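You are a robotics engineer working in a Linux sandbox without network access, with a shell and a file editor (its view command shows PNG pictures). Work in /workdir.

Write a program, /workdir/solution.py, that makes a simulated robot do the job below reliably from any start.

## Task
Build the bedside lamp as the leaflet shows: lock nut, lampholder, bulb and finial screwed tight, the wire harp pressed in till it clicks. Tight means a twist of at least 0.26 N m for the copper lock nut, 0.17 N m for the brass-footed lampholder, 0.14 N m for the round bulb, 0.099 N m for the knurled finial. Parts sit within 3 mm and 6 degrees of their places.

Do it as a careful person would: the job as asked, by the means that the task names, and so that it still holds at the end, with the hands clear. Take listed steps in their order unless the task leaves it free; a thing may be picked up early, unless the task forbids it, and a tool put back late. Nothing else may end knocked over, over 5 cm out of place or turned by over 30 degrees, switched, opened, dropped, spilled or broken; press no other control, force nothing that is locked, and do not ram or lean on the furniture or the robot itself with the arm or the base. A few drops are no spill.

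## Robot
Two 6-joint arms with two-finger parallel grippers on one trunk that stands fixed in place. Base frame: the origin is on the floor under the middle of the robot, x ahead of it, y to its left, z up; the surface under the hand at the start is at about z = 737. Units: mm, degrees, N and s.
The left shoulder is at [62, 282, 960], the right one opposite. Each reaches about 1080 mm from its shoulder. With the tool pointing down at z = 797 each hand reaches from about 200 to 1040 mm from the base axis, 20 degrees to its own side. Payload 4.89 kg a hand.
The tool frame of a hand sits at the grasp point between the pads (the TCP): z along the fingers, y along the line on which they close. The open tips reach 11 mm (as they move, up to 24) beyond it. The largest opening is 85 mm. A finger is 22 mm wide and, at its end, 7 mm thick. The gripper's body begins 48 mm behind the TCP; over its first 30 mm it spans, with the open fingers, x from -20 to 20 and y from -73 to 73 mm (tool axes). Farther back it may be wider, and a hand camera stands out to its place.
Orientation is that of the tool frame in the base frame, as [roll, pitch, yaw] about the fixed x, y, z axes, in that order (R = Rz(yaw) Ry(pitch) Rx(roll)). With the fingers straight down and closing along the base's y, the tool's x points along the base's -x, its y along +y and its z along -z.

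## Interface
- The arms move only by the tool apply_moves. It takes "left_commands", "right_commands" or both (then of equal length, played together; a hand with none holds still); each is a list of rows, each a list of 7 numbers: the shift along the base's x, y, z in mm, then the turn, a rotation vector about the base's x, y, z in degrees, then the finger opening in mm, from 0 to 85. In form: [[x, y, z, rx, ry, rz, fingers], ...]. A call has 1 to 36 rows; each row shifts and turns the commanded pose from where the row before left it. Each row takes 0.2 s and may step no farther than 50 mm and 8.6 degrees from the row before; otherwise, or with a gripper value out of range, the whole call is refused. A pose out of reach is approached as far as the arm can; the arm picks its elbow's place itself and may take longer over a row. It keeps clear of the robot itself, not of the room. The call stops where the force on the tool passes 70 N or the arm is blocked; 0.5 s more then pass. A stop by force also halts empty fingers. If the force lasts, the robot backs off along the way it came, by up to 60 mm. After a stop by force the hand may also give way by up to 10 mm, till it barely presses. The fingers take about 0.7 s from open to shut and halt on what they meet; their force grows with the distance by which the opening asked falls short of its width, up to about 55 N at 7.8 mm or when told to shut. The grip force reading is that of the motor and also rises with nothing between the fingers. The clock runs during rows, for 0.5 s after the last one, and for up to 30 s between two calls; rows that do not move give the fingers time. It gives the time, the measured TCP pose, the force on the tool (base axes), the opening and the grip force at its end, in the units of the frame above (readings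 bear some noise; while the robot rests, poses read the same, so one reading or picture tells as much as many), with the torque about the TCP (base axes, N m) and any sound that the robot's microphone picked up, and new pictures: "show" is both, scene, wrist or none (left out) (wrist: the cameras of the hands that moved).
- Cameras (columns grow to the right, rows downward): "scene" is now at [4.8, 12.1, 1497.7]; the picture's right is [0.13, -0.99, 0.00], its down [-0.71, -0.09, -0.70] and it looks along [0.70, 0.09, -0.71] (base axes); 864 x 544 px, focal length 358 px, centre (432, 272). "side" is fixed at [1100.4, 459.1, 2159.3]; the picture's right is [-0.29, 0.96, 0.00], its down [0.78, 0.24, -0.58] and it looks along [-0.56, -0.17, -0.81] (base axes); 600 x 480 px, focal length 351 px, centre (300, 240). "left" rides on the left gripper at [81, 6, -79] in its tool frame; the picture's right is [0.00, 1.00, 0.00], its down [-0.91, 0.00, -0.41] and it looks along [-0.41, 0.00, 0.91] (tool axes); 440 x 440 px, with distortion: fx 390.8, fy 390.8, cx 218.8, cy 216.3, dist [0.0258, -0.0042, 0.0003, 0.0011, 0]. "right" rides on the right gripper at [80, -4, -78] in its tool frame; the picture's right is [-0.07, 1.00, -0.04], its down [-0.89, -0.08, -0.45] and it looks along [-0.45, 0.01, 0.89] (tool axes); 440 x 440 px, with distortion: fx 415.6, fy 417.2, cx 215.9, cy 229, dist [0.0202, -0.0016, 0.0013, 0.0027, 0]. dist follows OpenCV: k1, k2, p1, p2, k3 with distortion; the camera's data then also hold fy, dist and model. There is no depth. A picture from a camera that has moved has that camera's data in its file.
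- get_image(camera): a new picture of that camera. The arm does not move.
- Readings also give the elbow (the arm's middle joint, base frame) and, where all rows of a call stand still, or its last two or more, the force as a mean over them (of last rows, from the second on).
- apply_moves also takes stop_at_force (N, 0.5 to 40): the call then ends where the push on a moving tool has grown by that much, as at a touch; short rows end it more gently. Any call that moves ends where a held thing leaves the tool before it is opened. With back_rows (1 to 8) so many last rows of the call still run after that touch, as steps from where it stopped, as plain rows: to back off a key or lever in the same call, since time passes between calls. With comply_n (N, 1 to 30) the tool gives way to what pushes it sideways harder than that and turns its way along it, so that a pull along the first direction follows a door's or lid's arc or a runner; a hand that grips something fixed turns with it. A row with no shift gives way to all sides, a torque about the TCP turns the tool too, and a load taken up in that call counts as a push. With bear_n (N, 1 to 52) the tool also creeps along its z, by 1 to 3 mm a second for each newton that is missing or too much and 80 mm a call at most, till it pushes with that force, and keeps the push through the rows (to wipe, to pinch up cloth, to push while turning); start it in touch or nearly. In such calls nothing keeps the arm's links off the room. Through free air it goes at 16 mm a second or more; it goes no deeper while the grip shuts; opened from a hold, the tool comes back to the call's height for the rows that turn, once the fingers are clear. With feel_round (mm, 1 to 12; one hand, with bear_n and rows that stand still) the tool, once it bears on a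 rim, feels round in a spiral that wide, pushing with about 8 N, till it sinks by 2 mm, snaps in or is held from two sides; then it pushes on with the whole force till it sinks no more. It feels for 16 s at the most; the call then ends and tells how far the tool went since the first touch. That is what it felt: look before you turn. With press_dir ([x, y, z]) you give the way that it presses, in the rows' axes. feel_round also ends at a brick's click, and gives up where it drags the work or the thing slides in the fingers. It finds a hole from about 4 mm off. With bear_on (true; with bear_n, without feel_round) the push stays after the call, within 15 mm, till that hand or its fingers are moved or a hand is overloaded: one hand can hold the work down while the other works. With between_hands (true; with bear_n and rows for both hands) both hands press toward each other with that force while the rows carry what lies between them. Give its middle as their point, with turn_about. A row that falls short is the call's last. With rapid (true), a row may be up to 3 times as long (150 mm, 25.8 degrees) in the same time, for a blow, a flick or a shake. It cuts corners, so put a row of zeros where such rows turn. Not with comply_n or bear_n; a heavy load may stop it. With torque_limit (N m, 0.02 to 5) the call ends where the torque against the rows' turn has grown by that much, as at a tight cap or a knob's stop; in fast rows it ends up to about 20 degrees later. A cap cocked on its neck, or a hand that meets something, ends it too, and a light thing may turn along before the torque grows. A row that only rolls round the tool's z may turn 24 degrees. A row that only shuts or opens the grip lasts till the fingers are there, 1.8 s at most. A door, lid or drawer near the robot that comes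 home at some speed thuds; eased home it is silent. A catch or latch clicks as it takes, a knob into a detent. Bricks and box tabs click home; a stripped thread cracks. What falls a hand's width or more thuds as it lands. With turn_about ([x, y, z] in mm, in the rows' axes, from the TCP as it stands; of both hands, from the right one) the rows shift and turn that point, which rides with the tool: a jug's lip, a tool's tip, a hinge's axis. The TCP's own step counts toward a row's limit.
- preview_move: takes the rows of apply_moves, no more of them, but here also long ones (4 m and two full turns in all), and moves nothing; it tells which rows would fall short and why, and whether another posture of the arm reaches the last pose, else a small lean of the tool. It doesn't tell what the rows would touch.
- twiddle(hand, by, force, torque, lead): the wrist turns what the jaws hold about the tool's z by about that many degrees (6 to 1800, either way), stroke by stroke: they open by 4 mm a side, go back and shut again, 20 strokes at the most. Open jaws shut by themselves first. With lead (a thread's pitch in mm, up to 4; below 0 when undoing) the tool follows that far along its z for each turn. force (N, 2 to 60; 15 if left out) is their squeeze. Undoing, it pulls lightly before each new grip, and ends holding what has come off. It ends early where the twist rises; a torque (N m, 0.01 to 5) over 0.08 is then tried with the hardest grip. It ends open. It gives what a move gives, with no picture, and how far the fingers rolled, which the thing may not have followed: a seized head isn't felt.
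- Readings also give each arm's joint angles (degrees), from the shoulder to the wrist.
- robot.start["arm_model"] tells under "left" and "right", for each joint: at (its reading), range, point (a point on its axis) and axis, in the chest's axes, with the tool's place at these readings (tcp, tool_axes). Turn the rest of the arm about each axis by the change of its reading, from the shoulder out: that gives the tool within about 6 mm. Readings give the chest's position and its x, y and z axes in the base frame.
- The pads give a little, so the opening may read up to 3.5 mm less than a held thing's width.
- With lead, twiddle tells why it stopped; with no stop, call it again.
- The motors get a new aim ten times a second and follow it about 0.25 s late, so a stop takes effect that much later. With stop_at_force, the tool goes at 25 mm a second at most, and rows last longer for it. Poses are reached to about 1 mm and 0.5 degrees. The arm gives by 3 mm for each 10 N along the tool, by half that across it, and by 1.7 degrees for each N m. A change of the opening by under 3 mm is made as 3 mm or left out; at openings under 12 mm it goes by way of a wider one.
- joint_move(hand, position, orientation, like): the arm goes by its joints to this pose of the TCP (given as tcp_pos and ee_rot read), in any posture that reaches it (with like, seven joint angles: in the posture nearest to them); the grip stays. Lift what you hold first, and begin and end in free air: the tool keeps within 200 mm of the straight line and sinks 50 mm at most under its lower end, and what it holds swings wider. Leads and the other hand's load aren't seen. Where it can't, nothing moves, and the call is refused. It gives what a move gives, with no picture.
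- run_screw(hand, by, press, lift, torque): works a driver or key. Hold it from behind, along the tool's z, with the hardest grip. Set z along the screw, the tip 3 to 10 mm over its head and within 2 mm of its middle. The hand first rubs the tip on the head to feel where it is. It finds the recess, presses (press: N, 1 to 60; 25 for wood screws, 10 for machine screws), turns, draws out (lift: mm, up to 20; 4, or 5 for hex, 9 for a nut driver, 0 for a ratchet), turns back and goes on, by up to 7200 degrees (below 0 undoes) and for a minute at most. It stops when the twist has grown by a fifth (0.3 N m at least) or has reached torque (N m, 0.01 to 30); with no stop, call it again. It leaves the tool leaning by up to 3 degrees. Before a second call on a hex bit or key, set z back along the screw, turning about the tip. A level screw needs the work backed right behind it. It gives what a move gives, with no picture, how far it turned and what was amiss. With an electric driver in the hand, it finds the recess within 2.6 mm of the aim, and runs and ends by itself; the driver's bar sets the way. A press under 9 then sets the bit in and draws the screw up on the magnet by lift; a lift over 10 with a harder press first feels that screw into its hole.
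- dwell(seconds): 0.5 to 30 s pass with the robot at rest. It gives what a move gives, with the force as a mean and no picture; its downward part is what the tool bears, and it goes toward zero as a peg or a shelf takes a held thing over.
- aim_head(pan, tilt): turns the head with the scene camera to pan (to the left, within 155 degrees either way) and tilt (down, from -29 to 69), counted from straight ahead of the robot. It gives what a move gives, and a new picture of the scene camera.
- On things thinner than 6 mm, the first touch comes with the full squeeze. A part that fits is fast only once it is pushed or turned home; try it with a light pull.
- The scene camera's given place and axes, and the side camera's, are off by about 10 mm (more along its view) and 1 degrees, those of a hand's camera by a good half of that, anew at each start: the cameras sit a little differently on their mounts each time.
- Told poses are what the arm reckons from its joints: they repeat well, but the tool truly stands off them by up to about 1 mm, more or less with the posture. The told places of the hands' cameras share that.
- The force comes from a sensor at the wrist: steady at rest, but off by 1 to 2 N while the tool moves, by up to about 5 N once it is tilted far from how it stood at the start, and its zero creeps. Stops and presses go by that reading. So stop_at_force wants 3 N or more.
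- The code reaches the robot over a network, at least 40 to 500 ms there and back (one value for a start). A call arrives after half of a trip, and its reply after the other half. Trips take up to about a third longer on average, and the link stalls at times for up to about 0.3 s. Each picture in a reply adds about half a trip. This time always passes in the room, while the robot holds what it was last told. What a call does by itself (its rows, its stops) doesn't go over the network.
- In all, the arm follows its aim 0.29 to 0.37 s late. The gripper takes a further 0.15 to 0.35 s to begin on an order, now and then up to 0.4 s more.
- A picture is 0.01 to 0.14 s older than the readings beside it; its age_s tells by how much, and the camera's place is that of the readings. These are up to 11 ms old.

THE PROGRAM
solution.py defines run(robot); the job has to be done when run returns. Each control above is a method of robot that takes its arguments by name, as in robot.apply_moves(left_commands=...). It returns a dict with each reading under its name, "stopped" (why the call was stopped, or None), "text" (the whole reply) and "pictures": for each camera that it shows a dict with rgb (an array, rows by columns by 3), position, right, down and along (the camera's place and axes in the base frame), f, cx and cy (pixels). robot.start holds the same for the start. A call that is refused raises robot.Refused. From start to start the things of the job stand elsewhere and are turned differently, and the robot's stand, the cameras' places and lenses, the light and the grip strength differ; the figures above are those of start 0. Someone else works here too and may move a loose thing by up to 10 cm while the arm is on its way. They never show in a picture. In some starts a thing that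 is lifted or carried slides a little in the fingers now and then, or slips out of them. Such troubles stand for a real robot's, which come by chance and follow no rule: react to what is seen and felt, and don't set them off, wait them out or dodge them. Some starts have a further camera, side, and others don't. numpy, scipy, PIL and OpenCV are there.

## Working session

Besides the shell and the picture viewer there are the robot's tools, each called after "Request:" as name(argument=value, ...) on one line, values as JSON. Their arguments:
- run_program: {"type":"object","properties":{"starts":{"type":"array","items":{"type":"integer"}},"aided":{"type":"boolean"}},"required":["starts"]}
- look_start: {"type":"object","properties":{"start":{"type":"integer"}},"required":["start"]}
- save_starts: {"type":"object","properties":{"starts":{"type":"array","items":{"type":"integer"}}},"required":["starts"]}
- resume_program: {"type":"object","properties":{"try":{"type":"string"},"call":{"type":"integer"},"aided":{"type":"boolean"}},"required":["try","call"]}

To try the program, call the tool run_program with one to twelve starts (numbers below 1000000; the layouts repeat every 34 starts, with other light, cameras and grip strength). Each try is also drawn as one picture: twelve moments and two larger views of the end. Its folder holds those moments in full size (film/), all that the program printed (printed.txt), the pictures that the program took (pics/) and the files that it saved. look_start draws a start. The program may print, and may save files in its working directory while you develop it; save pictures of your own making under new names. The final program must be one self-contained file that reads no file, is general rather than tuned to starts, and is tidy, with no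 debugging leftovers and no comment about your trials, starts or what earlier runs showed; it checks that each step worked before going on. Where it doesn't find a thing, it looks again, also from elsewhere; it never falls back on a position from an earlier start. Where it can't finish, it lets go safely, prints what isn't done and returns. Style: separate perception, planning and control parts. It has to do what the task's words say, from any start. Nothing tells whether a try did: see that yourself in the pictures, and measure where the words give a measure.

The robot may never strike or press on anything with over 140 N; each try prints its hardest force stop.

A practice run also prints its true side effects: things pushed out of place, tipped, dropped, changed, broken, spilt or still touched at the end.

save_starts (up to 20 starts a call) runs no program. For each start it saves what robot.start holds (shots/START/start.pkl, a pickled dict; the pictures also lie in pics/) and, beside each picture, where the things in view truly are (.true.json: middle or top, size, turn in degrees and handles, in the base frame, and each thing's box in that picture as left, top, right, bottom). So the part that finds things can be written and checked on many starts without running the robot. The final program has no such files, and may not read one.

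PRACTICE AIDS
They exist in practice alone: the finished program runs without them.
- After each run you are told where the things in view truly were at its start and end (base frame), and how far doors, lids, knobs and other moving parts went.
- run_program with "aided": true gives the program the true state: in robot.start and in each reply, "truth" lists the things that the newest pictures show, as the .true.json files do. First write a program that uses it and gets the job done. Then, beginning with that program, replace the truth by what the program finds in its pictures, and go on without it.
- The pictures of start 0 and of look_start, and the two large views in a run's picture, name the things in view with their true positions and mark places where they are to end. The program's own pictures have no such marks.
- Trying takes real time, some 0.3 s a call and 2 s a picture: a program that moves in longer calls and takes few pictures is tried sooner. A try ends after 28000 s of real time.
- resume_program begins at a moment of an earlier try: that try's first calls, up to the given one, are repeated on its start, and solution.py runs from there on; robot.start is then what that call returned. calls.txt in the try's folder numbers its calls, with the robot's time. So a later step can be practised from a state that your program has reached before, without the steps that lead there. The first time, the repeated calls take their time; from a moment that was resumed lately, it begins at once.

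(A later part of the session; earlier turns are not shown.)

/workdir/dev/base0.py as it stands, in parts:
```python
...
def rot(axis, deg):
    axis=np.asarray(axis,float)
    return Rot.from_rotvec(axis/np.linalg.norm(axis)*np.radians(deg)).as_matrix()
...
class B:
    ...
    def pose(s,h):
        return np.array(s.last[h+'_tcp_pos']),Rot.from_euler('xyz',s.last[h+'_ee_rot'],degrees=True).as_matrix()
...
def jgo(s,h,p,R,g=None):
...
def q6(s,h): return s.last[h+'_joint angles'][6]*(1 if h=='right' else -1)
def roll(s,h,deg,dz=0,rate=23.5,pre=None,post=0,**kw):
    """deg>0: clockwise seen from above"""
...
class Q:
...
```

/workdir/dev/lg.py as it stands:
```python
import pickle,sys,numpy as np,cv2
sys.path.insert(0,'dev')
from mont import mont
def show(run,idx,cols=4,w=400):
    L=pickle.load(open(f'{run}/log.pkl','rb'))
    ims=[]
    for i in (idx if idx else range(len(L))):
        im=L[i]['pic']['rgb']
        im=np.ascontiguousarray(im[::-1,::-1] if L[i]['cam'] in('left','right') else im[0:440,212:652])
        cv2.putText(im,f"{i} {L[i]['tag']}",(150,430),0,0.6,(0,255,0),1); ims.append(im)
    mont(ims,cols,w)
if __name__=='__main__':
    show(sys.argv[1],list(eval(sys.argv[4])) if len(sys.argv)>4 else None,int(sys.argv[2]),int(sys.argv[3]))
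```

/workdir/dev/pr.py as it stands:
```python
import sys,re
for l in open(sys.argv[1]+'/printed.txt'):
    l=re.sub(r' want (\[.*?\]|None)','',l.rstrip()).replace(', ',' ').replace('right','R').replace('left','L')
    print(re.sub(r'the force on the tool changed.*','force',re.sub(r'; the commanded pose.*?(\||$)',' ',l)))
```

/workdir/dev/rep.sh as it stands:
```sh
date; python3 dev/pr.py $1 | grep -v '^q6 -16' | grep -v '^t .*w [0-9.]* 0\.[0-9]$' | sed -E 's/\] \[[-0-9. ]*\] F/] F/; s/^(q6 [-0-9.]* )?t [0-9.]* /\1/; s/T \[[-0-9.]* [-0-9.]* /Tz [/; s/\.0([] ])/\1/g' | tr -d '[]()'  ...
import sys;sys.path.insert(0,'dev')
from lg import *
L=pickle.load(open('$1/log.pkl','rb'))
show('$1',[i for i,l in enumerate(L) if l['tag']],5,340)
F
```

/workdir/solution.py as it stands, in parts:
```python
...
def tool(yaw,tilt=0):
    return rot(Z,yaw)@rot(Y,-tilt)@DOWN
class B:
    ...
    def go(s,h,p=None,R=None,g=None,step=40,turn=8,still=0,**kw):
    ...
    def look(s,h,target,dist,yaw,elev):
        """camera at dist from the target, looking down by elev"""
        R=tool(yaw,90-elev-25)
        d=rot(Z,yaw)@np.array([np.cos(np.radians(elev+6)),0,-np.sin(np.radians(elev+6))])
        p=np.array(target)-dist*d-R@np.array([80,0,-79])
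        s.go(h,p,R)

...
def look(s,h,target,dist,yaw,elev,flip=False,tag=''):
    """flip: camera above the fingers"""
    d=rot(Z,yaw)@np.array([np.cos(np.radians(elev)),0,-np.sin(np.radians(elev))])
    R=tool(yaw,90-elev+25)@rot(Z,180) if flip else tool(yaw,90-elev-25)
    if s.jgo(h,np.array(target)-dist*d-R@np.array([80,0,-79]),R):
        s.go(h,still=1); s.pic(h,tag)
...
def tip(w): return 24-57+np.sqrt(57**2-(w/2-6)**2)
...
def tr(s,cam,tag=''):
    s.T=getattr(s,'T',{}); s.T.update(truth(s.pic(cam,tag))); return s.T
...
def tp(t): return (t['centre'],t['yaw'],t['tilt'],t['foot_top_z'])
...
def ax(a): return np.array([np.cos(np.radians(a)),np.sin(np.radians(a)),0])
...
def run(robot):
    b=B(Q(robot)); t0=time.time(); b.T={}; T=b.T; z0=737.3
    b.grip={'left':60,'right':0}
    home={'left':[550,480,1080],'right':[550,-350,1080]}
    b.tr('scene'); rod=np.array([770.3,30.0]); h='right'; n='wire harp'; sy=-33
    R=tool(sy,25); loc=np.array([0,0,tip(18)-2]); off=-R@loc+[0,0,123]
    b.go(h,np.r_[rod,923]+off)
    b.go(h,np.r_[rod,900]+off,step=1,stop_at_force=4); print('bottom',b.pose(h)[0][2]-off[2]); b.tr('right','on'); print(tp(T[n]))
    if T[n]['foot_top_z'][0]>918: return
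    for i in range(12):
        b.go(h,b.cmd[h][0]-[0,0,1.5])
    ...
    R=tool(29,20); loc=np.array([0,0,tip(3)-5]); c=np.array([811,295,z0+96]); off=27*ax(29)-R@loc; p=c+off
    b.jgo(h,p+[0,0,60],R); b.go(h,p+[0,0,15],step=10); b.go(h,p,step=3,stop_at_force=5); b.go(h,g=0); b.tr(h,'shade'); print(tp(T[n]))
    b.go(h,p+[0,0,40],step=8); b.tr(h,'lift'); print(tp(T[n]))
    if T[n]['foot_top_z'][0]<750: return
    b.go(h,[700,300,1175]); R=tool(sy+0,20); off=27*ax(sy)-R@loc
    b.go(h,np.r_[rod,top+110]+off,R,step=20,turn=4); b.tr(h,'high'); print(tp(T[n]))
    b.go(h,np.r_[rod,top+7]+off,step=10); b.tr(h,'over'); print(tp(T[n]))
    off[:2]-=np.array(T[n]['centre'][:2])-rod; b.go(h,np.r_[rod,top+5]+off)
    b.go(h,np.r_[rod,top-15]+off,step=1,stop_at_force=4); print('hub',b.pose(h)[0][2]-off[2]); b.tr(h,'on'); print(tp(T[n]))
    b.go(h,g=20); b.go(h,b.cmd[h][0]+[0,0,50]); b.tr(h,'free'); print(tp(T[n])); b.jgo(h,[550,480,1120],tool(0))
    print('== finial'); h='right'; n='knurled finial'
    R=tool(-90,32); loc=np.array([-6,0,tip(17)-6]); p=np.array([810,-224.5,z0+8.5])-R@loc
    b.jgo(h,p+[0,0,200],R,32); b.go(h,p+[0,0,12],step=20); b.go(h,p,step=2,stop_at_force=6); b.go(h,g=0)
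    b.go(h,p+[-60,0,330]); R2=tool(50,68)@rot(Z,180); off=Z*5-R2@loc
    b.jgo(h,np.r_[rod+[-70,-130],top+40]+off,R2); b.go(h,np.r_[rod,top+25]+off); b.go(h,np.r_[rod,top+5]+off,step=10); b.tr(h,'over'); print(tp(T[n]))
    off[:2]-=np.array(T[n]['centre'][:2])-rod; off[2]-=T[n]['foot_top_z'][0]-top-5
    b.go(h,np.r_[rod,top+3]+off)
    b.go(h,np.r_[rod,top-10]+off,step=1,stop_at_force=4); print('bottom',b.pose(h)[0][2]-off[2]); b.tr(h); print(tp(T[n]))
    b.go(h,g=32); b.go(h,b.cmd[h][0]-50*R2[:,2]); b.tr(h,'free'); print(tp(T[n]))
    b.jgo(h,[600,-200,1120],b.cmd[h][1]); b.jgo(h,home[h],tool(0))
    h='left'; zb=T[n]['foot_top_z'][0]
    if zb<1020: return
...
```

Request:
resume_program(try="011_start0", call=347, aided=true)

```text
start 0: the program ran to its end; ended at 732 s after 59 calls; force stops 0; side effects: none; picture: runs/012_start0/film.png
truly, at the start (base frame, mm): round lamp foot middle [778.0, 100.0, 835.0], turned 86.0 degrees; brass foot cup middle [619.0, -221.0, 743.0], turned 57.0 degrees; maple barrel middle [641.0, 57.0, 752.0], turned -99.0 degrees; brass ring middle [747.0, -101.0, 741.0], turned 122.0 degrees; glazed ball middle [655.0, 266.0, 760.0], turned -64.0 degrees; brass ring middle [660.0, 127.0, 741.0], turned 11.0 degrees; walnut cone middle [665.0, -36.0, 751.0], turned -102.0 degrees; black neck sleeve middle [649.0, 356.0, 744.0], turned -26.0 degrees; harp saddle middle [776.0, -280.0, 746.0], turned -11.0 degrees; linen shade middle [811.0, 295.0, 787.0], turned 29.0 degrees; copper lock nut middle [905.0, 64.0, 742.0], turned 171.0 degrees; brass-footed lampholder middle [694.0, -239.0, 753.0], turned 137.0 degrees; round bulb middle [796.0, -139.0, 755.0], turned -131.0 degrees; wire harp middle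 [872.0, -143.0, 811.0], turned -95.0 degrees; knurled finial middle [810.0, -216.0, 745.0], turned 173.0 degrees; lantern pane middle [666.0, 487.0, 801.0], turned -95.0 degrees
truly, at the end (base frame, mm): round lamp foot middle [770.0, 30.0, 835.0], turned 64.0 degrees; brass foot cup middle [771.0, 30.0, 766.0], turned 34.0 degrees; maple barrel middle [771.0, 30.0, 787.0], turned -122.0 degrees; glazed ball middle [770.0, 30.0, 832.0], turned -86.0 degrees; walnut cone middle [770.0, 30.0, 876.0], turned -125.0 degrees; harp saddle middle [770.0, 30.0, 912.0], turned -33.0 degrees; linen shade middle [757.0, 20.0, 965.0], turned -12.0 degrees; brass-footed lampholder middle [770.0, 30.0, 946.0], turned -56.0 degrees; round bulb middle [770.0, 30.0, 985.0], turned -66.0 degrees; wire harp middle [770.0, 30.0, 976.0], turned 147.0 degrees; knurled finial middle [985.0, -50.0, 747.0], turned 20.0 degrees; lantern pane middle [666.0, 487.0, 801.0], turned -95.0 degrees; lantern pane middle [714.0, 483.0, 801.0], turned -95.0 degrees; copper roof middle [537.0, 483.0, 771.0], turned -120.0 degrees; lantern pane middle [751.0, 480.0, 801.0], turned -95.0 degrees; lantern pane middle [799.0, 475.0, 801.0], turned -95.0 degrees
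57.8] at [810.9, -209.2, 958.1] [179.8, 32.1, 90.2] F [-1.0, -0.3, 1.0] T [0.11, -0.14, 0.09] w 31.6 0.1
t 706.9 right want [ 810.  -209.9  769.8] at [810.4, -209.2, 770.6] [179.8, 32.0, 90.2] F [-1.5, -1.7, 0.5] T [0.24, -0.17, 0.12] w 31.6 0.0
t 708.9 right want [ 810.  -209.9  757.8] at [810.4, -209.2, 762.8] [179.9, 32.0, 90.3] F [-1.0, -0.8, 1.8] T [0.2, -0.11, 0.07] w 31.6 0.4
   >> stopped in row 6 (right hand): the force on the tool changed by as much as was asked; the commanded pose now lies on the row's line, as far along as the tool got
t 710.4 right want [ 810.4 -209.2  762.8] at [810.3, -208.7, 763.3] [180.0, 32.0, 90.3] F [-2.4, -1.0, 2.7] T [0.19, -0.14, 0.1] w 18.9 54.8
t 712.9 right want [ 750.  -209.9 1087.8] at [749.9, -209.4, 1087.3] [179.9, 32.0, 90.3] F [-1.7, -0.8, -0.5] T [0.08, -0.21, 0.12] w 18.9 55.0
t 716.8 right want [ 690.7 -111.  1102.3] at [690.3, -110.7, 1102.4] [-179.3, -68.0, 49.3] F [-2.1, 3.1, -0.9] T [-0.12, -0.18, -0.5] w 18.9 54.5
t 718.3 right want [ 760.7   19.  1087.3] at [759.9, 19.3, 1086.6] [-179.3, -67.8, 49.3] F [-2.3, 2.9, -1.3] T [-0.09, -0.19, -0.47] w 18.9 54.8
t 719.4 right want [ 760.7   19.  1067.3] at [760.7, 19.2, 1067.0] [-179.3, -67.9, 49.3] F [-1.7, 3.0, -0.5] T [-0.15, -0.12, -0.42] w 18.9 54.7
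([773.0, 34.0, 1064.0], 141.0, 4, [1049.0, 1078.0])
t 720.4 right want [ 757.7   15.  1066.3] at [757.7, 15.8, 1066.5] [-179.3, -67.9, 49.3] F [-2.2, 3.8, 0.8] T [-0.09, -0.23, -0.56] w 18.9 54.6
t 721.8 right want [ 757.7   15.  1053.3] at [757.3, 15.3, 1066.4] [-179.3, -67.9, 49.2] F [-1.9, 4.3, 0.8] T [-0.16, -0.17, -0.57] w 18.9 54.0
   >> stopped in row 4 (right hand): the force on the tool changed by as much as was asked; the commanded pose now lies on the row's line, as far along as the tool got
bottom 1048.1145257197127
([770.0, 29.0, 1063.0], 141.0, 4, [1049.0, 1078.0])
t 723.6 right want [ 757.3   15.3 1066.4] at [758.2, 15.1, 1066.3] [-179.3, -67.9, 49.2] F [-1.8, 3.7, -0.3] T [-0.2, -0.12, -0.5] w 32.5 0.1
t 724.7 right want [ 727.5  -20.2 1085.1] at [728.0, -20.4, 1084.3] [-179.3, -67.9, 49.2] F [-1.3, 3.4, -1.3] T [-0.07, -0.16, -0.44] w 32.5 0.1
   >> heard: thud
([985.0, -50.0, 747.0], 20.0, 124, [731.0, 763.0])
t 726.7 right want [ 600. -200. 1120.] at [600.0, -200.4, 1119.6] [-179.2, -68.2, 49.1] F [-2.4, 3.5, -1.2] T [-0.09, -0.21, -0.55] w 32.5 0.0
t 731.8 right want [ 550. -350. 1080.] at [549.9, -350.1, 1079.9] [179.9, 0.1, 179.9] F [-0.8, 0.9, -0.8] T [-0.12, -0.11, 0.01] w 32.5 0.0
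```

```bash
cd /workdir; sh dev/rep.sh runs/012_start0 140
```

```text
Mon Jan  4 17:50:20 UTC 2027
R at 762.9 35.3 1065.7 F -1.7 0.3 0.4 Tz 0.06 w 18.3 54.5
R at 762.3 34.6 1049.8 F -1.9 0.7 -1 Tz -0.01 w 18.3 55.2
   >> heard: snap | stopped in row 20 R hand: force
bottom 906.9328289189953
770 30 976 147 0 907 1045
R at 762.6 35 1049.8 F -2.9 -0.5 1 Tz 0.01 w 18.3 54.6
R at 762.6 34.9 1049.8 F -3.1 0.5 5 Tz -0.02 w 18.3 55.6
R at 762.6 34.9 1049.8 F -3.7 0.5 6.8 Tz 0.01 w 18.3 54.7
R at 762.5 34.9 1049.8 F -3.5 0.4 9.9 Tz 0 w 18.3 55.0
R at 762.5 34.9 1049.8 F -3.3 0.1 11.4 Tz 0 w 18.3 54.7
R at 762.4 35 1049.7 F -3.6 -0.1 14.7 Tz 0.02 w 18.3 54.7
R at 762.4 35 1049.7 F -3.1 0 16.2 Tz -0.02 w 18.3 54.4
R at 762.3 35 1049.7 F -3 -0.4 19.4 Tz 0.01 w 18.3 54.9
R at 762.3 35 1049.7 F -2.9 0.1 21.2 Tz -0.02 w 18.3 54.9
R at 762.2 35 1049.7 F -2.7 -0.3 24.7 Tz 0 w 18.3 55.1
R at 762.2 35 1049.6 F -2.3 -0.5 26.3 Tz 0 w 18.3 53.6
R at 762.1 35.1 1049.6 F -2.2 -0.4 29.8 Tz 0 w 18.3 55.1
R at 762.5 35.1 1049.8 F -1.4 -2 -0.9 Tz 0.03 w 18.3 54.3
770 30 976 147 0 907 1045
== shade
L at 828.9 304.7 851.4 F -1.4 -1.3 -0.1 Tz 0.02 w 4 50.8
811 295 787 29 0 737 836
L at 828.6 304.7 891.4 F -0.5 -1 -0.7 Tz 0 w 4 50.5
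811 295 827 29 0 777 876
L at 699.8 299.8 1174.2 F 0.1 -0.5 -0.6 Tz -0.01 w 4 50.5
L at 787.2 18.3 1172.2 F -0.1 -1.3 0.6 Tz 0.05 w 4 50.0
772 28 1106 -33 4 1052 1160
L at 787.3 18.6 1069.6 F -0.4 -1.2 -0.2 Tz 0.07 w 4 50.6
772 28 1004 -33 4 950 1058
L at 785 20.6 1068.9 F 0.6 -1.5 3 Tz 0.04 w 4 50.9
L at 784.8 20.7 1068.9 F 0.4 -1.1 1.8 Tz 0.02 w 4 51.6
   >> stopped in row 4 L hand: force
hub 1051.21302019132
769 30 1003 -33 3 949 1057
770 30 1003 -33 5 948 1059
== finial
   >> stopped in row 6 R hand: force
R at 810.3 -208.7 763.3 F -2.4 -1 2.7 Tz 0.1 w 18.9 54.8
R at 749.9 -209.4 1087.3 F -1.7 -0.8 -0.5 Tz 0.12 w 18.9 55.0
R at 690.3 -110.7 1102.4 F -2.1 3.1 -0.9 Tz -0.5 w 18.9 54.5
R at 759.9 19.3 1086.6 F -2.3 2.9 -1.3 Tz -0.47 w 18.9 54.8
R at 760.7 19.2 1067 F -1.7 3 -0.5 Tz -0.42 w 18.9 54.7
773 34 1064 141 4 1049 1078
R at 757.7 15.8 1066.5 F -2.2 3.8 0.8 Tz -0.56 w 18.9 54.6
R at 757.3 15.3 1066.4 F -1.9 4.3 0.8 Tz -0.57 w 18.9 54.0
   >> stopped in row 4 R hand: force
bottom 1048.1145257197127
770 29 1063 141 4 1049 1078
   >> heard: thud
985 -50 747 20 124 731 763
406 731.8 s apply_moves
```

View /workdir/dev/v.png

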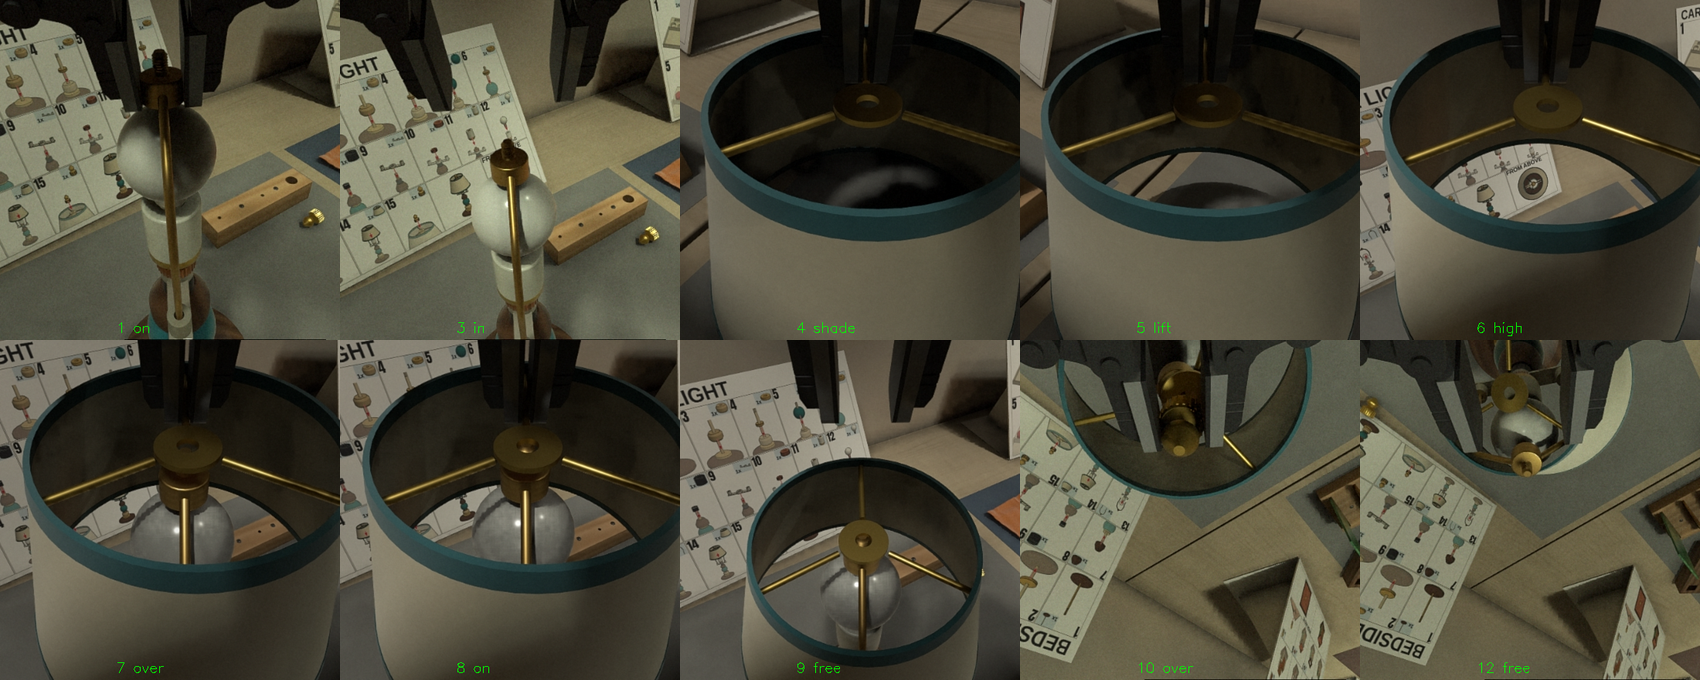

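```bash
cd /workdir; grep -n '1069.6' runs/012_start0/printed.txt | cut -c1-60; grep ' 69[0-9]\.' runs/012_start0/calls.txt; python3 - <<'E'
s=open('solution.py').read()
a=s.index("    b.grip={'left':60,'right':0}"); e=s.index("    b.go(h,np.r_[rod,top-15]+off,step=1")
s=s[:a]+"""    b.grip={'left':0,'right':40}
    home={'left':[550,480,1080],'right':[550,-350,1080]}
    b.tr('scene'); rod=np.array([770.2,30.0]); h='left'; n='linen shade'; sy=-33; top=1045
    loc=np.array([0,0,tip(3)-5]); R=tool(sy+0,20); off=27*ax(sy)-R@loc
    b.go(h,np.r_[rod,top+7]+off)
"""+s[e:]
s=s.replace("R=tool(-90,32); loc=np.array([-6,0,tip(17)-6])","R=tool(-90,20); loc=np.array([-4,0,tip(17)-2.5])").replace("tool(50,68)","tool(50,80)")
s=s.replace("    b.go(h,g=20); b.go(h,b.cmd[h][0]+[0,0,50]); b.tr(h,'free'); print(tp(T[n]));","    b.go(h,g=20); b.go(h,b.cmd[h][0]+[0,0,50]); b.tr(h,'free'); print(tp(T[n])); b.look(h,[*rod,1040],170,-30,22,tag='side');")
open('solution.py','w').write(s)
E
```

```text
35:t 691.7 left want [ 787.2   18.8 1069.7] at [787.3, 18.6,
381 691.7 s apply_moves
382 691.8 s get_image
383 692.7 s apply_moves
384 694.1 s apply_moves
385 694.1 s get_image
386 695.4 s apply_moves
387 696.5 s apply_moves
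388 696.6 s get_image
```

Request:
resume_program(try="012_start0", call=382, aided=true)

```text
start 0: the program ran to its end; ended at 740 s after 28 calls; force stops 0; side effects: none; picture: runs/013_start0/film.png
truly, at the start (base frame, mm): round lamp foot middle [778.0, 100.0, 835.0], turned 86.0 degrees; brass foot cup middle [619.0, -221.0, 743.0], turned 57.0 degrees; maple barrel middle [641.0, 57.0, 752.0], turned -99.0 degrees; brass ring middle [747.0, -101.0, 741.0], turned 122.0 degrees; glazed ball middle [655.0, 266.0, 760.0], turned -64.0 degrees; brass ring middle [660.0, 127.0, 741.0], turned 11.0 degrees; walnut cone middle [665.0, -36.0, 751.0], turned -102.0 degrees; black neck sleeve middle [649.0, 356.0, 744.0], turned -26.0 degrees; harp saddle middle [776.0, -280.0, 746.0], turned -11.0 degrees; linen shade middle [811.0, 295.0, 787.0], turned 29.0 degrees; copper lock nut middle [905.0, 64.0, 742.0], turned 171.0 degrees; brass-footed lampholder middle [694.0, -239.0, 753.0], turned 137.0 degrees; round bulb middle [796.0, -139.0, 755.0], turned -131.0 degrees; wire harp middle [872.0, -143.0, 811.0], turned -95.0 degrees; knurled finial middle [810.0, -216.0, 745.0], turned 173.0 degrees; lantern pane middle [666.0, 487.0, 801.0], turned -95.0 degrees
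truly, at the end (base frame, mm): round lamp foot middle [770.0, 30.0, 835.0], turned 64.0 degrees; brass foot cup middle [771.0, 30.0, 766.0], turned 34.0 degrees; maple barrel middle [771.0, 30.0, 787.0], turned -122.0 degrees; glazed ball middle [770.0, 30.0, 832.0], turned -86.0 degrees; walnut cone middle [770.0, 30.0, 876.0], turned -125.0 degrees; harp saddle middle [770.0, 30.0, 912.0], turned -33.0 degrees; linen shade middle [770.0, 30.0, 994.0], turned -33.0 degrees; brass-footed lampholder middle [770.0, 30.0, 946.0], turned -56.0 degrees; round bulb middle [770.0, 30.0, 985.0], turned -66.0 degrees; wire harp middle [770.0, 30.0, 976.0], turned 147.0 degrees; knurled finial middle [805.0, -49.0, 745.0], turned -166.0 degrees; lantern pane middle [666.0, 487.0, 801.0], turned -95.0 degrees; lantern pane middle [714.0, 483.0, 801.0], turned -95.0 degrees; copper roof middle [537.0, 483.0, 771.0], turned -120.0 degrees; lantern pane middle [751.0, 480.0, 801.0], turned -95.0 degrees; lantern pane middle [799.0, 475.0, 801.0], turned -95.0 degrees
.1, 150.0] F [0.7, -2.4, -0.3] T [0.18, 0.03, 0.16] w 20.1 0.0
t 705.2 left want [ 550.  480. 1120.] at [549.0, 480.1, 1119.8] [179.6, 0.2, 179.9] F [-0.3, -1.2, 0.4] T [0.18, -0.03, -0.01] w 20.1 0.0
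== finial
t 709.1 right want [ 810.  -213.4  964.6] at [809.8, -213.1, 965.0] [-179.8, 20.0, 90.2] F [-0.9, 0.3, -0.6] T [-0.08, -0.13, 0.04] w 31.6 0.1
t 711.8 right want [ 810.  -213.4  776.6] at [810.1, -213.2, 776.8] [-179.8, 20.0, 90.3] F [-1.4, -0.3, 0.5] T [0.08, -0.19, 0.08] w 31.6 0.0
t 713.7 right want [ 810.  -213.4  764.6] at [810.2, -213.1, 764.7] [-179.8, 20.0, 90.3] F [-1.0, -0.9, 0.9] T [0.16, -0.14, 0.06] w 31.6 0.0
t 715.2 right want [ 810.  -213.4  764.6] at [810.3, -213.1, 764.7] [-179.8, 20.0, 90.3] F [-1.1, -0.7, 1.0] T [0.13, -0.16, 0.07] w 18.9 54.9
t 716.8 right want [ 750.  -213.4 1094.6] at [777.9, -213.8, 939.3] [-179.9, 19.9, 90.3] F [-1.7, -0.4, 0.4] T [0.08, -0.23, 0.07] w 0.0 43.7
   >> stopped in row 5 (right hand): the held thing left the tool; the commanded pose is now the measured one
t 720.9 right want [ 687.1 -115.6 1097.7] at [685.9, -115.3, 1098.5] [178.8, -80.0, 50.9] F [-2.5, 3.0, -1.3] T [0.03, -0.18, -0.56] w 0.0 43.8
t 722.3 right want [ 757.1   14.4 1082.7] at [756.9, 14.7, 1082.9] [-179.1, -80.1, 49.1] F [-2.4, 2.7, -1.2] T [0.03, -0.18, -0.51] w 0.0 44.3
t 723.4 right want [ 757.1   14.4 1062.7] at [756.5, 14.5, 1062.6] [-179.0, -80.2, 49.1] F [-3.0, 2.6, -1.0] T [0.01, -0.14, -0.56] w 0.0 44.2
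([805.0, -49.0, 745.0], -166.0, 99, [731.0, 760.0])
t 726.0 right want [ 722.3   93.4 1379.7] at [721.9, 93.8, 1379.7] [-178.9, -80.0, 48.9] F [-2.7, 2.9, -1.6] T [0.07, -0.2, -0.57] w 0.0 43.7
t 729.3 right want [ 722.3   93.4 1366.7] at [721.9, 93.9, 1367.3] [-179.1, -80.2, 49.1] F [-2.7, 2.4, -0.7] T [-0.03, -0.11, -0.52] w 0.0 44.4
bottom 1035.636857936121
([805.0, -49.0, 745.0], -166.0, 99, [731.0, 760.0])
t 731.1 right want [ 722.3   93.4 1366.7] at [721.9, 93.9, 1367.2] [-179.1, -80.2, 49.1] F [-2.7, 2.7, -0.8] T [-0.02, -0.13, -0.53] w 31.9 0.0
t 732.2 right want [ 690.6   55.6 1375.3] at [690.6, 55.8, 1375.1] [-179.1, -80.2, 49.1] F [-2.6, 2.9, -0.7] T [-0.03, -0.11, -0.55] w 31.9 0.1
([805.0, -49.0, 745.0], -166.0, 99, [731.0, 760.0])
t 734.9 right want [ 600. -200. 1120.] at [599.2, -199.7, 1120.8] [179.6, -80.2, 50.4] F [-2.4, 3.1, -1.3] T [0.04, -0.16, -0.53] w 31.9 0.0
t 740.4 right want [ 550. -350. 1080.] at [549.3, -349.2, 1080.3] [179.8, 0.1, 179.8] F [-0.2, 0.2, -0.3] T [-0.03, -0.03, -0.01] w 31.9 0.0
```

```bash
cd /workdir; sh dev/rep.sh runs/013_start0 140
```

```text
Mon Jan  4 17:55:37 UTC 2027
L at 787 19.3 1069 F -0.2 -1.3 0.3 Tz 0.07 w 4 50.7
L at 787.2 19 1058.9 F -0.3 -0.9 0.6 Tz 0.05 w 4 50.5
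   >> stopped in row 15 L hand: force
hub 1041.21302019132
770 30 994 -33 0 945 1044
770 30 994 -33 0 945 1043
== finial
R at 810.3 -213.1 764.7 F -1.1 -0.7 1 Tz 0.07 w 18.9 54.9
R at 777.9 -213.8 939.3 F -1.7 -0.4 0.4 Tz 0.07 w 0 43.7
   >> stopped in row 5 R hand: the held thing L the tool 
R at 685.9 -115.3 1098.5 F -2.5 3 -1.3 Tz -0.56 w 0 43.8
R at 756.9 14.7 1082.9 F -2.4 2.7 -1.2 Tz -0.51 w 0 44.3
R at 756.5 14.5 1062.6 F -3 2.6 -1 Tz -0.56 w 0 44.2
805 -49 745 -166 99 731 760
R at 721.9 93.8 1379.7 F -2.7 2.9 -1.6 Tz -0.57 w 0 43.7
R at 721.9 93.9 1367.3 F -2.7 2.4 -0.7 Tz -0.52 w 0 44.4
bottom 1035.636857936121
805 -49 745 -166 99 731 760
805 -49 745 -166 99 731 760
410 740.4 s apply_moves
```

View /workdir/dev/v.png

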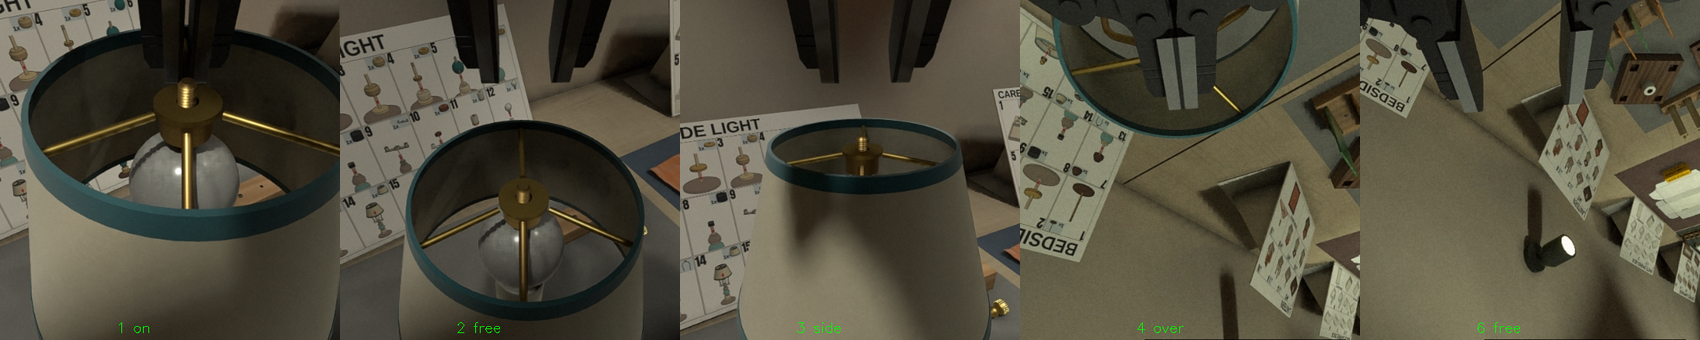

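```bash
cd /workdir; grep ' 705\.' runs/013_start0/calls.txt; cat dev/base0.py > solution.py; cat >> solution.py <<'E'
def run(robot):
    b=B(Q(robot)); t0=time.time(); b.T={}; T=b.T; z0=737.3
    b.grip={'left':20,'right':40}
    home={'left':[550,480,1080],'right':[550,-350,1080]}
    b.tr('scene'); rod=np.array([770.2,30.0]); top=1046
    h='right'; n='knurled finial'
    R=tool(-90,13); loc=np.array([-5.5,0,tip(17)-4.7]); p=np.array([810,-225.5,z0+9.7])-R@loc
    b.jgo(h,p+[0,0,200],R,32); b.go(h,p+[0,0,12],step=20); b.go(h,p-[0,0,3],step=1,stop_at_force=5); print('touch',b.cmd[h][0]-p); p=b.cmd[h][0]+[0,0,1]; b.go(h,p); b.go(h,g=13); b.tr(h,'grip')
    b.go(h,p+[0,0,100],step=15); R2=tool(50,62)@rot(Z,180); off=Z*8-R2@loc; spot=np.array([720,-170])
    b.jgo(h,np.r_[spot,z0+100]+off,R2); b.go(h,np.r_[spot,z0+8]+off,step=15); b.go(h,np.r_[spot,z0-4]+off,step=1,stop_at_force=4); b.tr(h,'stand'); print(tp(T[n]))
    b.go(h,g=32); b.go(h,b.cmd[h][0]+[0,0,60]); b.tr(h,'free'); print(tp(T[n]))
    c=np.r_[T[n]['centre'][:2],z0]; R=tool(40,20); off=Z*5-R@np.array([3,0,tip(17)-1])
    b.jgo(h,c+off+[0,0,70],R); b.go(h,c+off,step=10); b.go(h,g=13); b.tr(h,'grip')
    b.go(h,[700,-150,1100]); b.go(h,np.r_[rod,top+25]+off); b.go(h,np.r_[rod,top+5]+off,step=10); b.tr(h,'over'); print(tp(T[n]))
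    off[:2]-=np.clip(np.array(T[n]['centre'][:2])-rod,-2,2)
    b.go(h,np.r_[rod,top+4]+off)
    b.go(h,np.r_[rod,top-10]+off,step=1,stop_at_force=4); print('bottom',b.pose(h)[0][2]-off[2]); b.tr(h); print(tp(T[n]))
    b.go(h,g=32); b.go(h,b.cmd[h][0]+[0,0,40]); b.tr(h,'free'); print(tp(T[n]))
    b.jgo(h,[550,-350,1120],tool(0))
    h='left'; zb=T[n]['foot_top_z'][0]
    if zb<1020: return
    b.jgo(h,[700,60,1130],tool(0),32); b.go(h,[*rod,zb+60]); b.go(h,[*rod,zb+tip(17)+3])
    for i in range(9):
        b.roll(h,-165-q6(b,h),pre=24); b.roll(h,290,dz=.8,pre=14,rate=12,torque_limit=.065); st=b.last['stopped']; b.tr(h); print(tp(T[n]),tp(T['linen shade']),tp(T['round lamp foot']))
        if st: break
    for i in range(16):
        b.roll(h,2,rate=2)
        if b.last[h+'_wrist_torque'][2]>.2: break
    b.go(h,g=30); b.go(h,b.cmd[h][0]+[0,0,40]); b.tr(h,'end'); b.jgo(h,[550,480,1140],tool(0)); b.tr('scene','end')
E
```

```text
393 705.2 s apply_moves
```

Request:
resume_program(try="013_start0", call=393, aided=true)

```text
start 0: the program ran to its end; ended at 866 s after 70 calls; force stops 0; side effects: none; picture: runs/014_start0/film.png
truly, at the start (base frame, mm): round lamp foot middle [778.0, 100.0, 835.0], turned 86.0 degrees; brass foot cup middle [619.0, -221.0, 743.0], turned 57.0 degrees; maple barrel middle [641.0, 57.0, 752.0], turned -99.0 degrees; brass ring middle [747.0, -101.0, 741.0], turned 122.0 degrees; glazed ball middle [655.0, 266.0, 760.0], turned -64.0 degrees; brass ring middle [660.0, 127.0, 741.0], turned 11.0 degrees; walnut cone middle [665.0, -36.0, 751.0], turned -102.0 degrees; black neck sleeve middle [649.0, 356.0, 744.0], turned -26.0 degrees; harp saddle middle [776.0, -280.0, 746.0], turned -11.0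 degrees; linen shade middle [811.0, 295.0, 787.0], turned 29.0 degrees; copper lock nut middle [905.0, 64.0, 742.0], turned 171.0 degrees; brass-footed lampholder middle [694.0, -239.0, 753.0], turned 137.0 degrees; round bulb middle [796.0, -139.0, 755.0], turned -131.0 degrees; wire harp middle [872.0, -143.0, 811.0], turned -95.0 degrees; knurled finial middle [810.0, -216.0, 745.0], turned 173.0 degrees; lantern pane middle [666.0, 487.0, 801.0], turned -95.0 degrees
truly, at the end (base frame, mm): round lamp foot middle [770.0, 30.0, 835.0], turned 64.0 degrees; brass foot cup middle [771.0, 30.0, 766.0], turned 34.0 degrees; maple barrel middle [771.0, 30.0, 787.0], turned -122.0 degrees; glazed ball middle [771.0, 30.0, 832.0], turned -86.0 degrees; walnut cone middle [770.0, 30.0, 876.0], turned -125.0 degrees; harp saddle middle [770.0, 30.0, 912.0], turned -33.0 degrees; linen shade middle [770.0, 30.0, 994.0], turned -33.0 degrees; brass-footed lampholder middle [770.0, 30.0, 946.0], turned -56.0 degrees; round bulb middle [770.0, 30.0, 985.0], turned -66.0 degrees; wire harp middle [770.0, 30.0, 976.0], turned 147.0 degrees; knurled finial middle [770.0, 30.0, 1052.0], turned 85.0 degrees; lantern pane middle [666.0, 487.0, 801.0], turned -95.0 degrees; lantern pane middle [714.0, 483.0, 801.0], turned -95.0 degrees; copper roof middle [537.0, 483.0, 771.0], turned -120.0 degrees; lantern pane middle [751.0, 480.0, 801.0], turned -95.0 degrees; lantern pane middle [799.0, 475.0, 801.0], turned -95.0 degrees
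0.0, 30.0, 994.0], -33.0, 0, [945.0, 1043.0]) ([770.0, 30.0, 835.0], 64.0, 0, [737.0, 932.0])
q6 -165.2 t 828.2 left want None at [770.7, 30.0, 1066.4] [179.8, -0.1, -33.9] F [0.0, -0.9, -0.3] T [0.12, 0.01, -0.03] w 24.5 0.0
q6 125.1 t 835.3 left want None at [771.0, 30.1, 1065.9] [179.9, -0.3, 35.6] F [0.6, 0.0, 0.7] T [0.15, 0.12, -0.01] w 18.3 21.5
([770.0, 30.0, 1054.0], -88.0, 0, [1040.0, 1067.0]) ([770.0, 30.0, 994.0], -33.0, 0, [945.0, 1043.0]) ([770.0, 30.0, 835.0], 64.0, 0, [737.0, 932.0])
q6 -165.5 t 839.3 left want None at [770.6, 29.6, 1066.1] [-180.0, -0.2, -33.8] F [-0.1, -0.8, 1.0] T [0.11, 0.0, 0.01] w 23.6 0.1
q6 124.9 t 845.6 left want None at [771.1, 30.2, 1065.2] [-180.0, -0.3, 35.8] F [-0.2, -0.4, 1.1] T [0.1, 0.03, 0.0] w 18.3 21.5
([771.0, 30.0, 1053.0], -18.0, 0, [1039.0, 1067.0]) ([770.0, 30.0, 994.0], -33.0, 0, [945.0, 1043.0]) ([770.0, 30.0, 835.0], 64.0, 0, [737.0, 932.0])
q6 -165.1 t 849.6 left want None at [771.1, 30.2, 1065.1] [179.8, -0.2, -34.0] F [-0.1, -1.2, 1.2] T [0.17, 0.01, 0.0] w 23.6 0.0
q6 86.9 t 855.4 left want None at [770.7, 29.5, 1064.5] [179.8, -0.3, 73.7] F [0.1, -0.8, 0.5] T [0.08, 0.09, -0.08] w 18.3 21.5
   >> stopped in row 25 (left hand): the torque grew by the amount asked; the commanded pose is now the measured one
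([771.0, 30.0, 1052.0], 94.0, 0, [1038.0, 1066.0]) ([770.0, 30.0, 994.0], -33.0, 0, [945.0, 1043.0]) ([770.0, 30.0, 835.0], 64.0, 0, [737.0, 932.0])
q6 87.7 t 856.4 left want None at [770.6, 29.6, 1064.5] [179.8, -0.3, 72.9] F [-0.5, -0.8, 0.7] T [0.07, -0.01, 0.09] w 18.3 21.6
q6 89.8 t 857.3 left want None at [770.6, 29.5, 1064.5] [179.8, -0.3, 70.9] F [-0.6, -0.3, 0.8] T [0.03, -0.02, 0.13] w 18.3 21.5
q6 91.6 t 858.2 left want None at [770.5, 29.5, 1064.5] [179.8, -0.3, 69.0] F [0.0, -0.3, 0.6] T [0.02, 0.05, 0.16] w 18.3 21.8
q6 93.9 t 859.1 left want None at [770.5, 29.6, 1064.5] [179.8, -0.3, 66.8] F [-0.2, -1.3, 1.0] T [0.15, 0.03, 0.19] w 18.3 21.3
q6 95.6 t 860.0 left want None at [770.5, 29.6, 1064.5] [179.8, -0.3, 65.1] F [0.9, -0.7, 0.8] T [0.08, 0.17, 0.21] w 18.3 21.4
t 861.5 left want [ 770.7   29.5 1064.5] at [770.5, 29.6, 1064.4] [179.8, -0.3, 64.6] F [1.0, -0.9, 0.7] T [0.14, 0.15, 0.0] w 30.4 0.0
t 862.3 left want [ 770.7   29.5 1104.5] at [770.5, 30.4, 1104.1] [179.8, -0.3, 64.6] F [-0.4, -0.9, -0.2] T [0.12, -0.04, -0.01] w 30.4 0.1
t 865.9 left want [ 550.  480. 1140.] at [549.7, 480.4, 1139.7] [-179.8, 0.3, -179.2] F [0.4, -1.6, 0.3] T [0.23, 0.07, -0.01] w 30.4 0.1
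```

```bash
cd /workdir; sh dev/rep.sh runs/014_start0 140
```

```text
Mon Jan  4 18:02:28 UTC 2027
touch  0.  0. -3.
R at 809.9 -215.4 763.1 F -1.6 -0.5 0 Tz 0.06 w 18.9 27.1
R at 809.9 -215.8 862.3 F -1.1 0.8 -0.5 Tz 0.01 w 18.9 28.0
R at 710.7 -181 859.5 F -1.7 3.1 -1.4 Tz -0.42 w 18.9 27.0
R at 711.1 -181 767.3 F -1.8 4 -0.6 Tz -0.49 w 18.3 26.9
R at 710.8 -180.7 758 F -1.7 3.5 0.6 Tz -0.42 w 18.3 27.5
   >> stopped in row 12 R hand: force
722 -168 754 141 25 737 770
715 -176 751 142 0 737 765
R at 710.7 -179.3 764.9 F -1.4 1.5 1.2 Tz -0.07 w 18 26.7
R at 699.5 -149.9 1099.9 F -1.1 1.3 -0.7 Tz -0.07 w 18 26.7
R at 765.5 26.9 1098.2 F -1.4 2.2 -0.2 Tz -0.11 w 18 26.7
R at 765.9 26.2 1079 F -1 1.7 -0.4 Tz -0.08 w 18 25.7
770 30 1065 142 0 1051 1079
R at 765.9 26.4 1077.8 F -0.7 2.1 -0.4 Tz -0.08 w 18 26.3
R at 766.2 26.1 1073 F -1.2 1.5 0.5 Tz -0.06 w 18 26.3
   >> stopped in row 6 R hand: force
bottom 1045.412552327601
771 30 1059 142 0 1045 1073
770 30 1059 142 0 1045 1073
q6 125 L at 770.8 30 1071 F -0.4 -0.4 1 Tz 0.01 w 18 20.5
770 30 1058 -148 0 1045 1072 770 30 994 -33 0 945 1043 770 30 835 64 0 737 932
q6 124.7 L at 770.7 30.2 1069.9 F 0.6 -0.5 0.9 Tz 0 w 18 21.2
770 30 1058 -78 0 1044 1072 770 30 994 -33 0 945 1043 770 30 835 64 0 737 932
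q6 125 L at 771.2 30.1 1069.6 F -1 1.9 1 Tz 0.02 w 18 21.1
771 29 1057 -7 0 1043 1071 770 29 994 -33 0 945 1044 770 30 835 64 0 737 932
q6 125 L at 770.6 30.2 1068.2 F -0.1 -0.9 1.3 Tz -0.01 w 18.3 20.7
770 30 1056 63 0 1042 1070 770 30 994 -33 0 945 1043 770 30 835 64 0 737 932
q6 125 L at 770.8 30.2 1067.8 F 0.8 0.8 0.8 Tz 0.01 w 18.3 21.2
770 30 1055 133 0 1041 1069 770 30 994 -33 0 945 1043 770 30 835 64 0 737 932
q6 125.3 L at 770.7 30 1067.4 F -0.7 1 4.7 Tz -0.02 w 18.3 20.9
770 30 1054 -157 0 1040 1068 770 30 994 -33 0 945 1043 770 30 835 64 0 737 932
q6 125.1 L at 771 30.1 1065.9 F 0.6 0 0.7 Tz -0.01 w 18.3 21.5
770 30 1054 -88 0 1040 1067 770 30 994 -33 0 945 1043 770 30 835 64 0 737 932
q6 124.9 L at 771.1 30.2 1065.2 F -0.2 -0.4 1.1 Tz 0 w 18.3 21.5
771 30 1053 -18 0 1039 1067 770 30 994 -33 0 945 1043 770 30 835 64 0 737 932
q6 86.9 L at 770.7 29.5 1064.5 F 0.1 -0.8 0.5 Tz -0.08 w 18.3 21.5
   >> stopped in row 25 L hand: the torque grew by the amount asked 
771 30 1052 94 0 1038 1066 770 30 994 -33 0 945 1043 770 30 835 64 0 737 932
q6 87.7 L at 770.6 29.6 1064.5 F -0.5 -0.8 0.7 Tz 0.09 w 18.3 21.6
q6 89.8 L at 770.6 29.5 1064.5 F -0.6 -0.3 0.8 Tz 0.13 w 18.3 21.5
q6 91.6 L at 770.5 29.5 1064.5 F 0 -0.3 0.6 Tz 0.16 w 18.3 21.8
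q6 93.9 L at 770.5 29.6 1064.5 F -0.2 -1.3 1 Tz 0.19 w 18.3 21.3
q6 95.6 L at 770.5 29.6 1064.5 F 0.9 -0.7 0.8 Tz 0.21 w 18.3 21.4
463 866.0 s get_image
```

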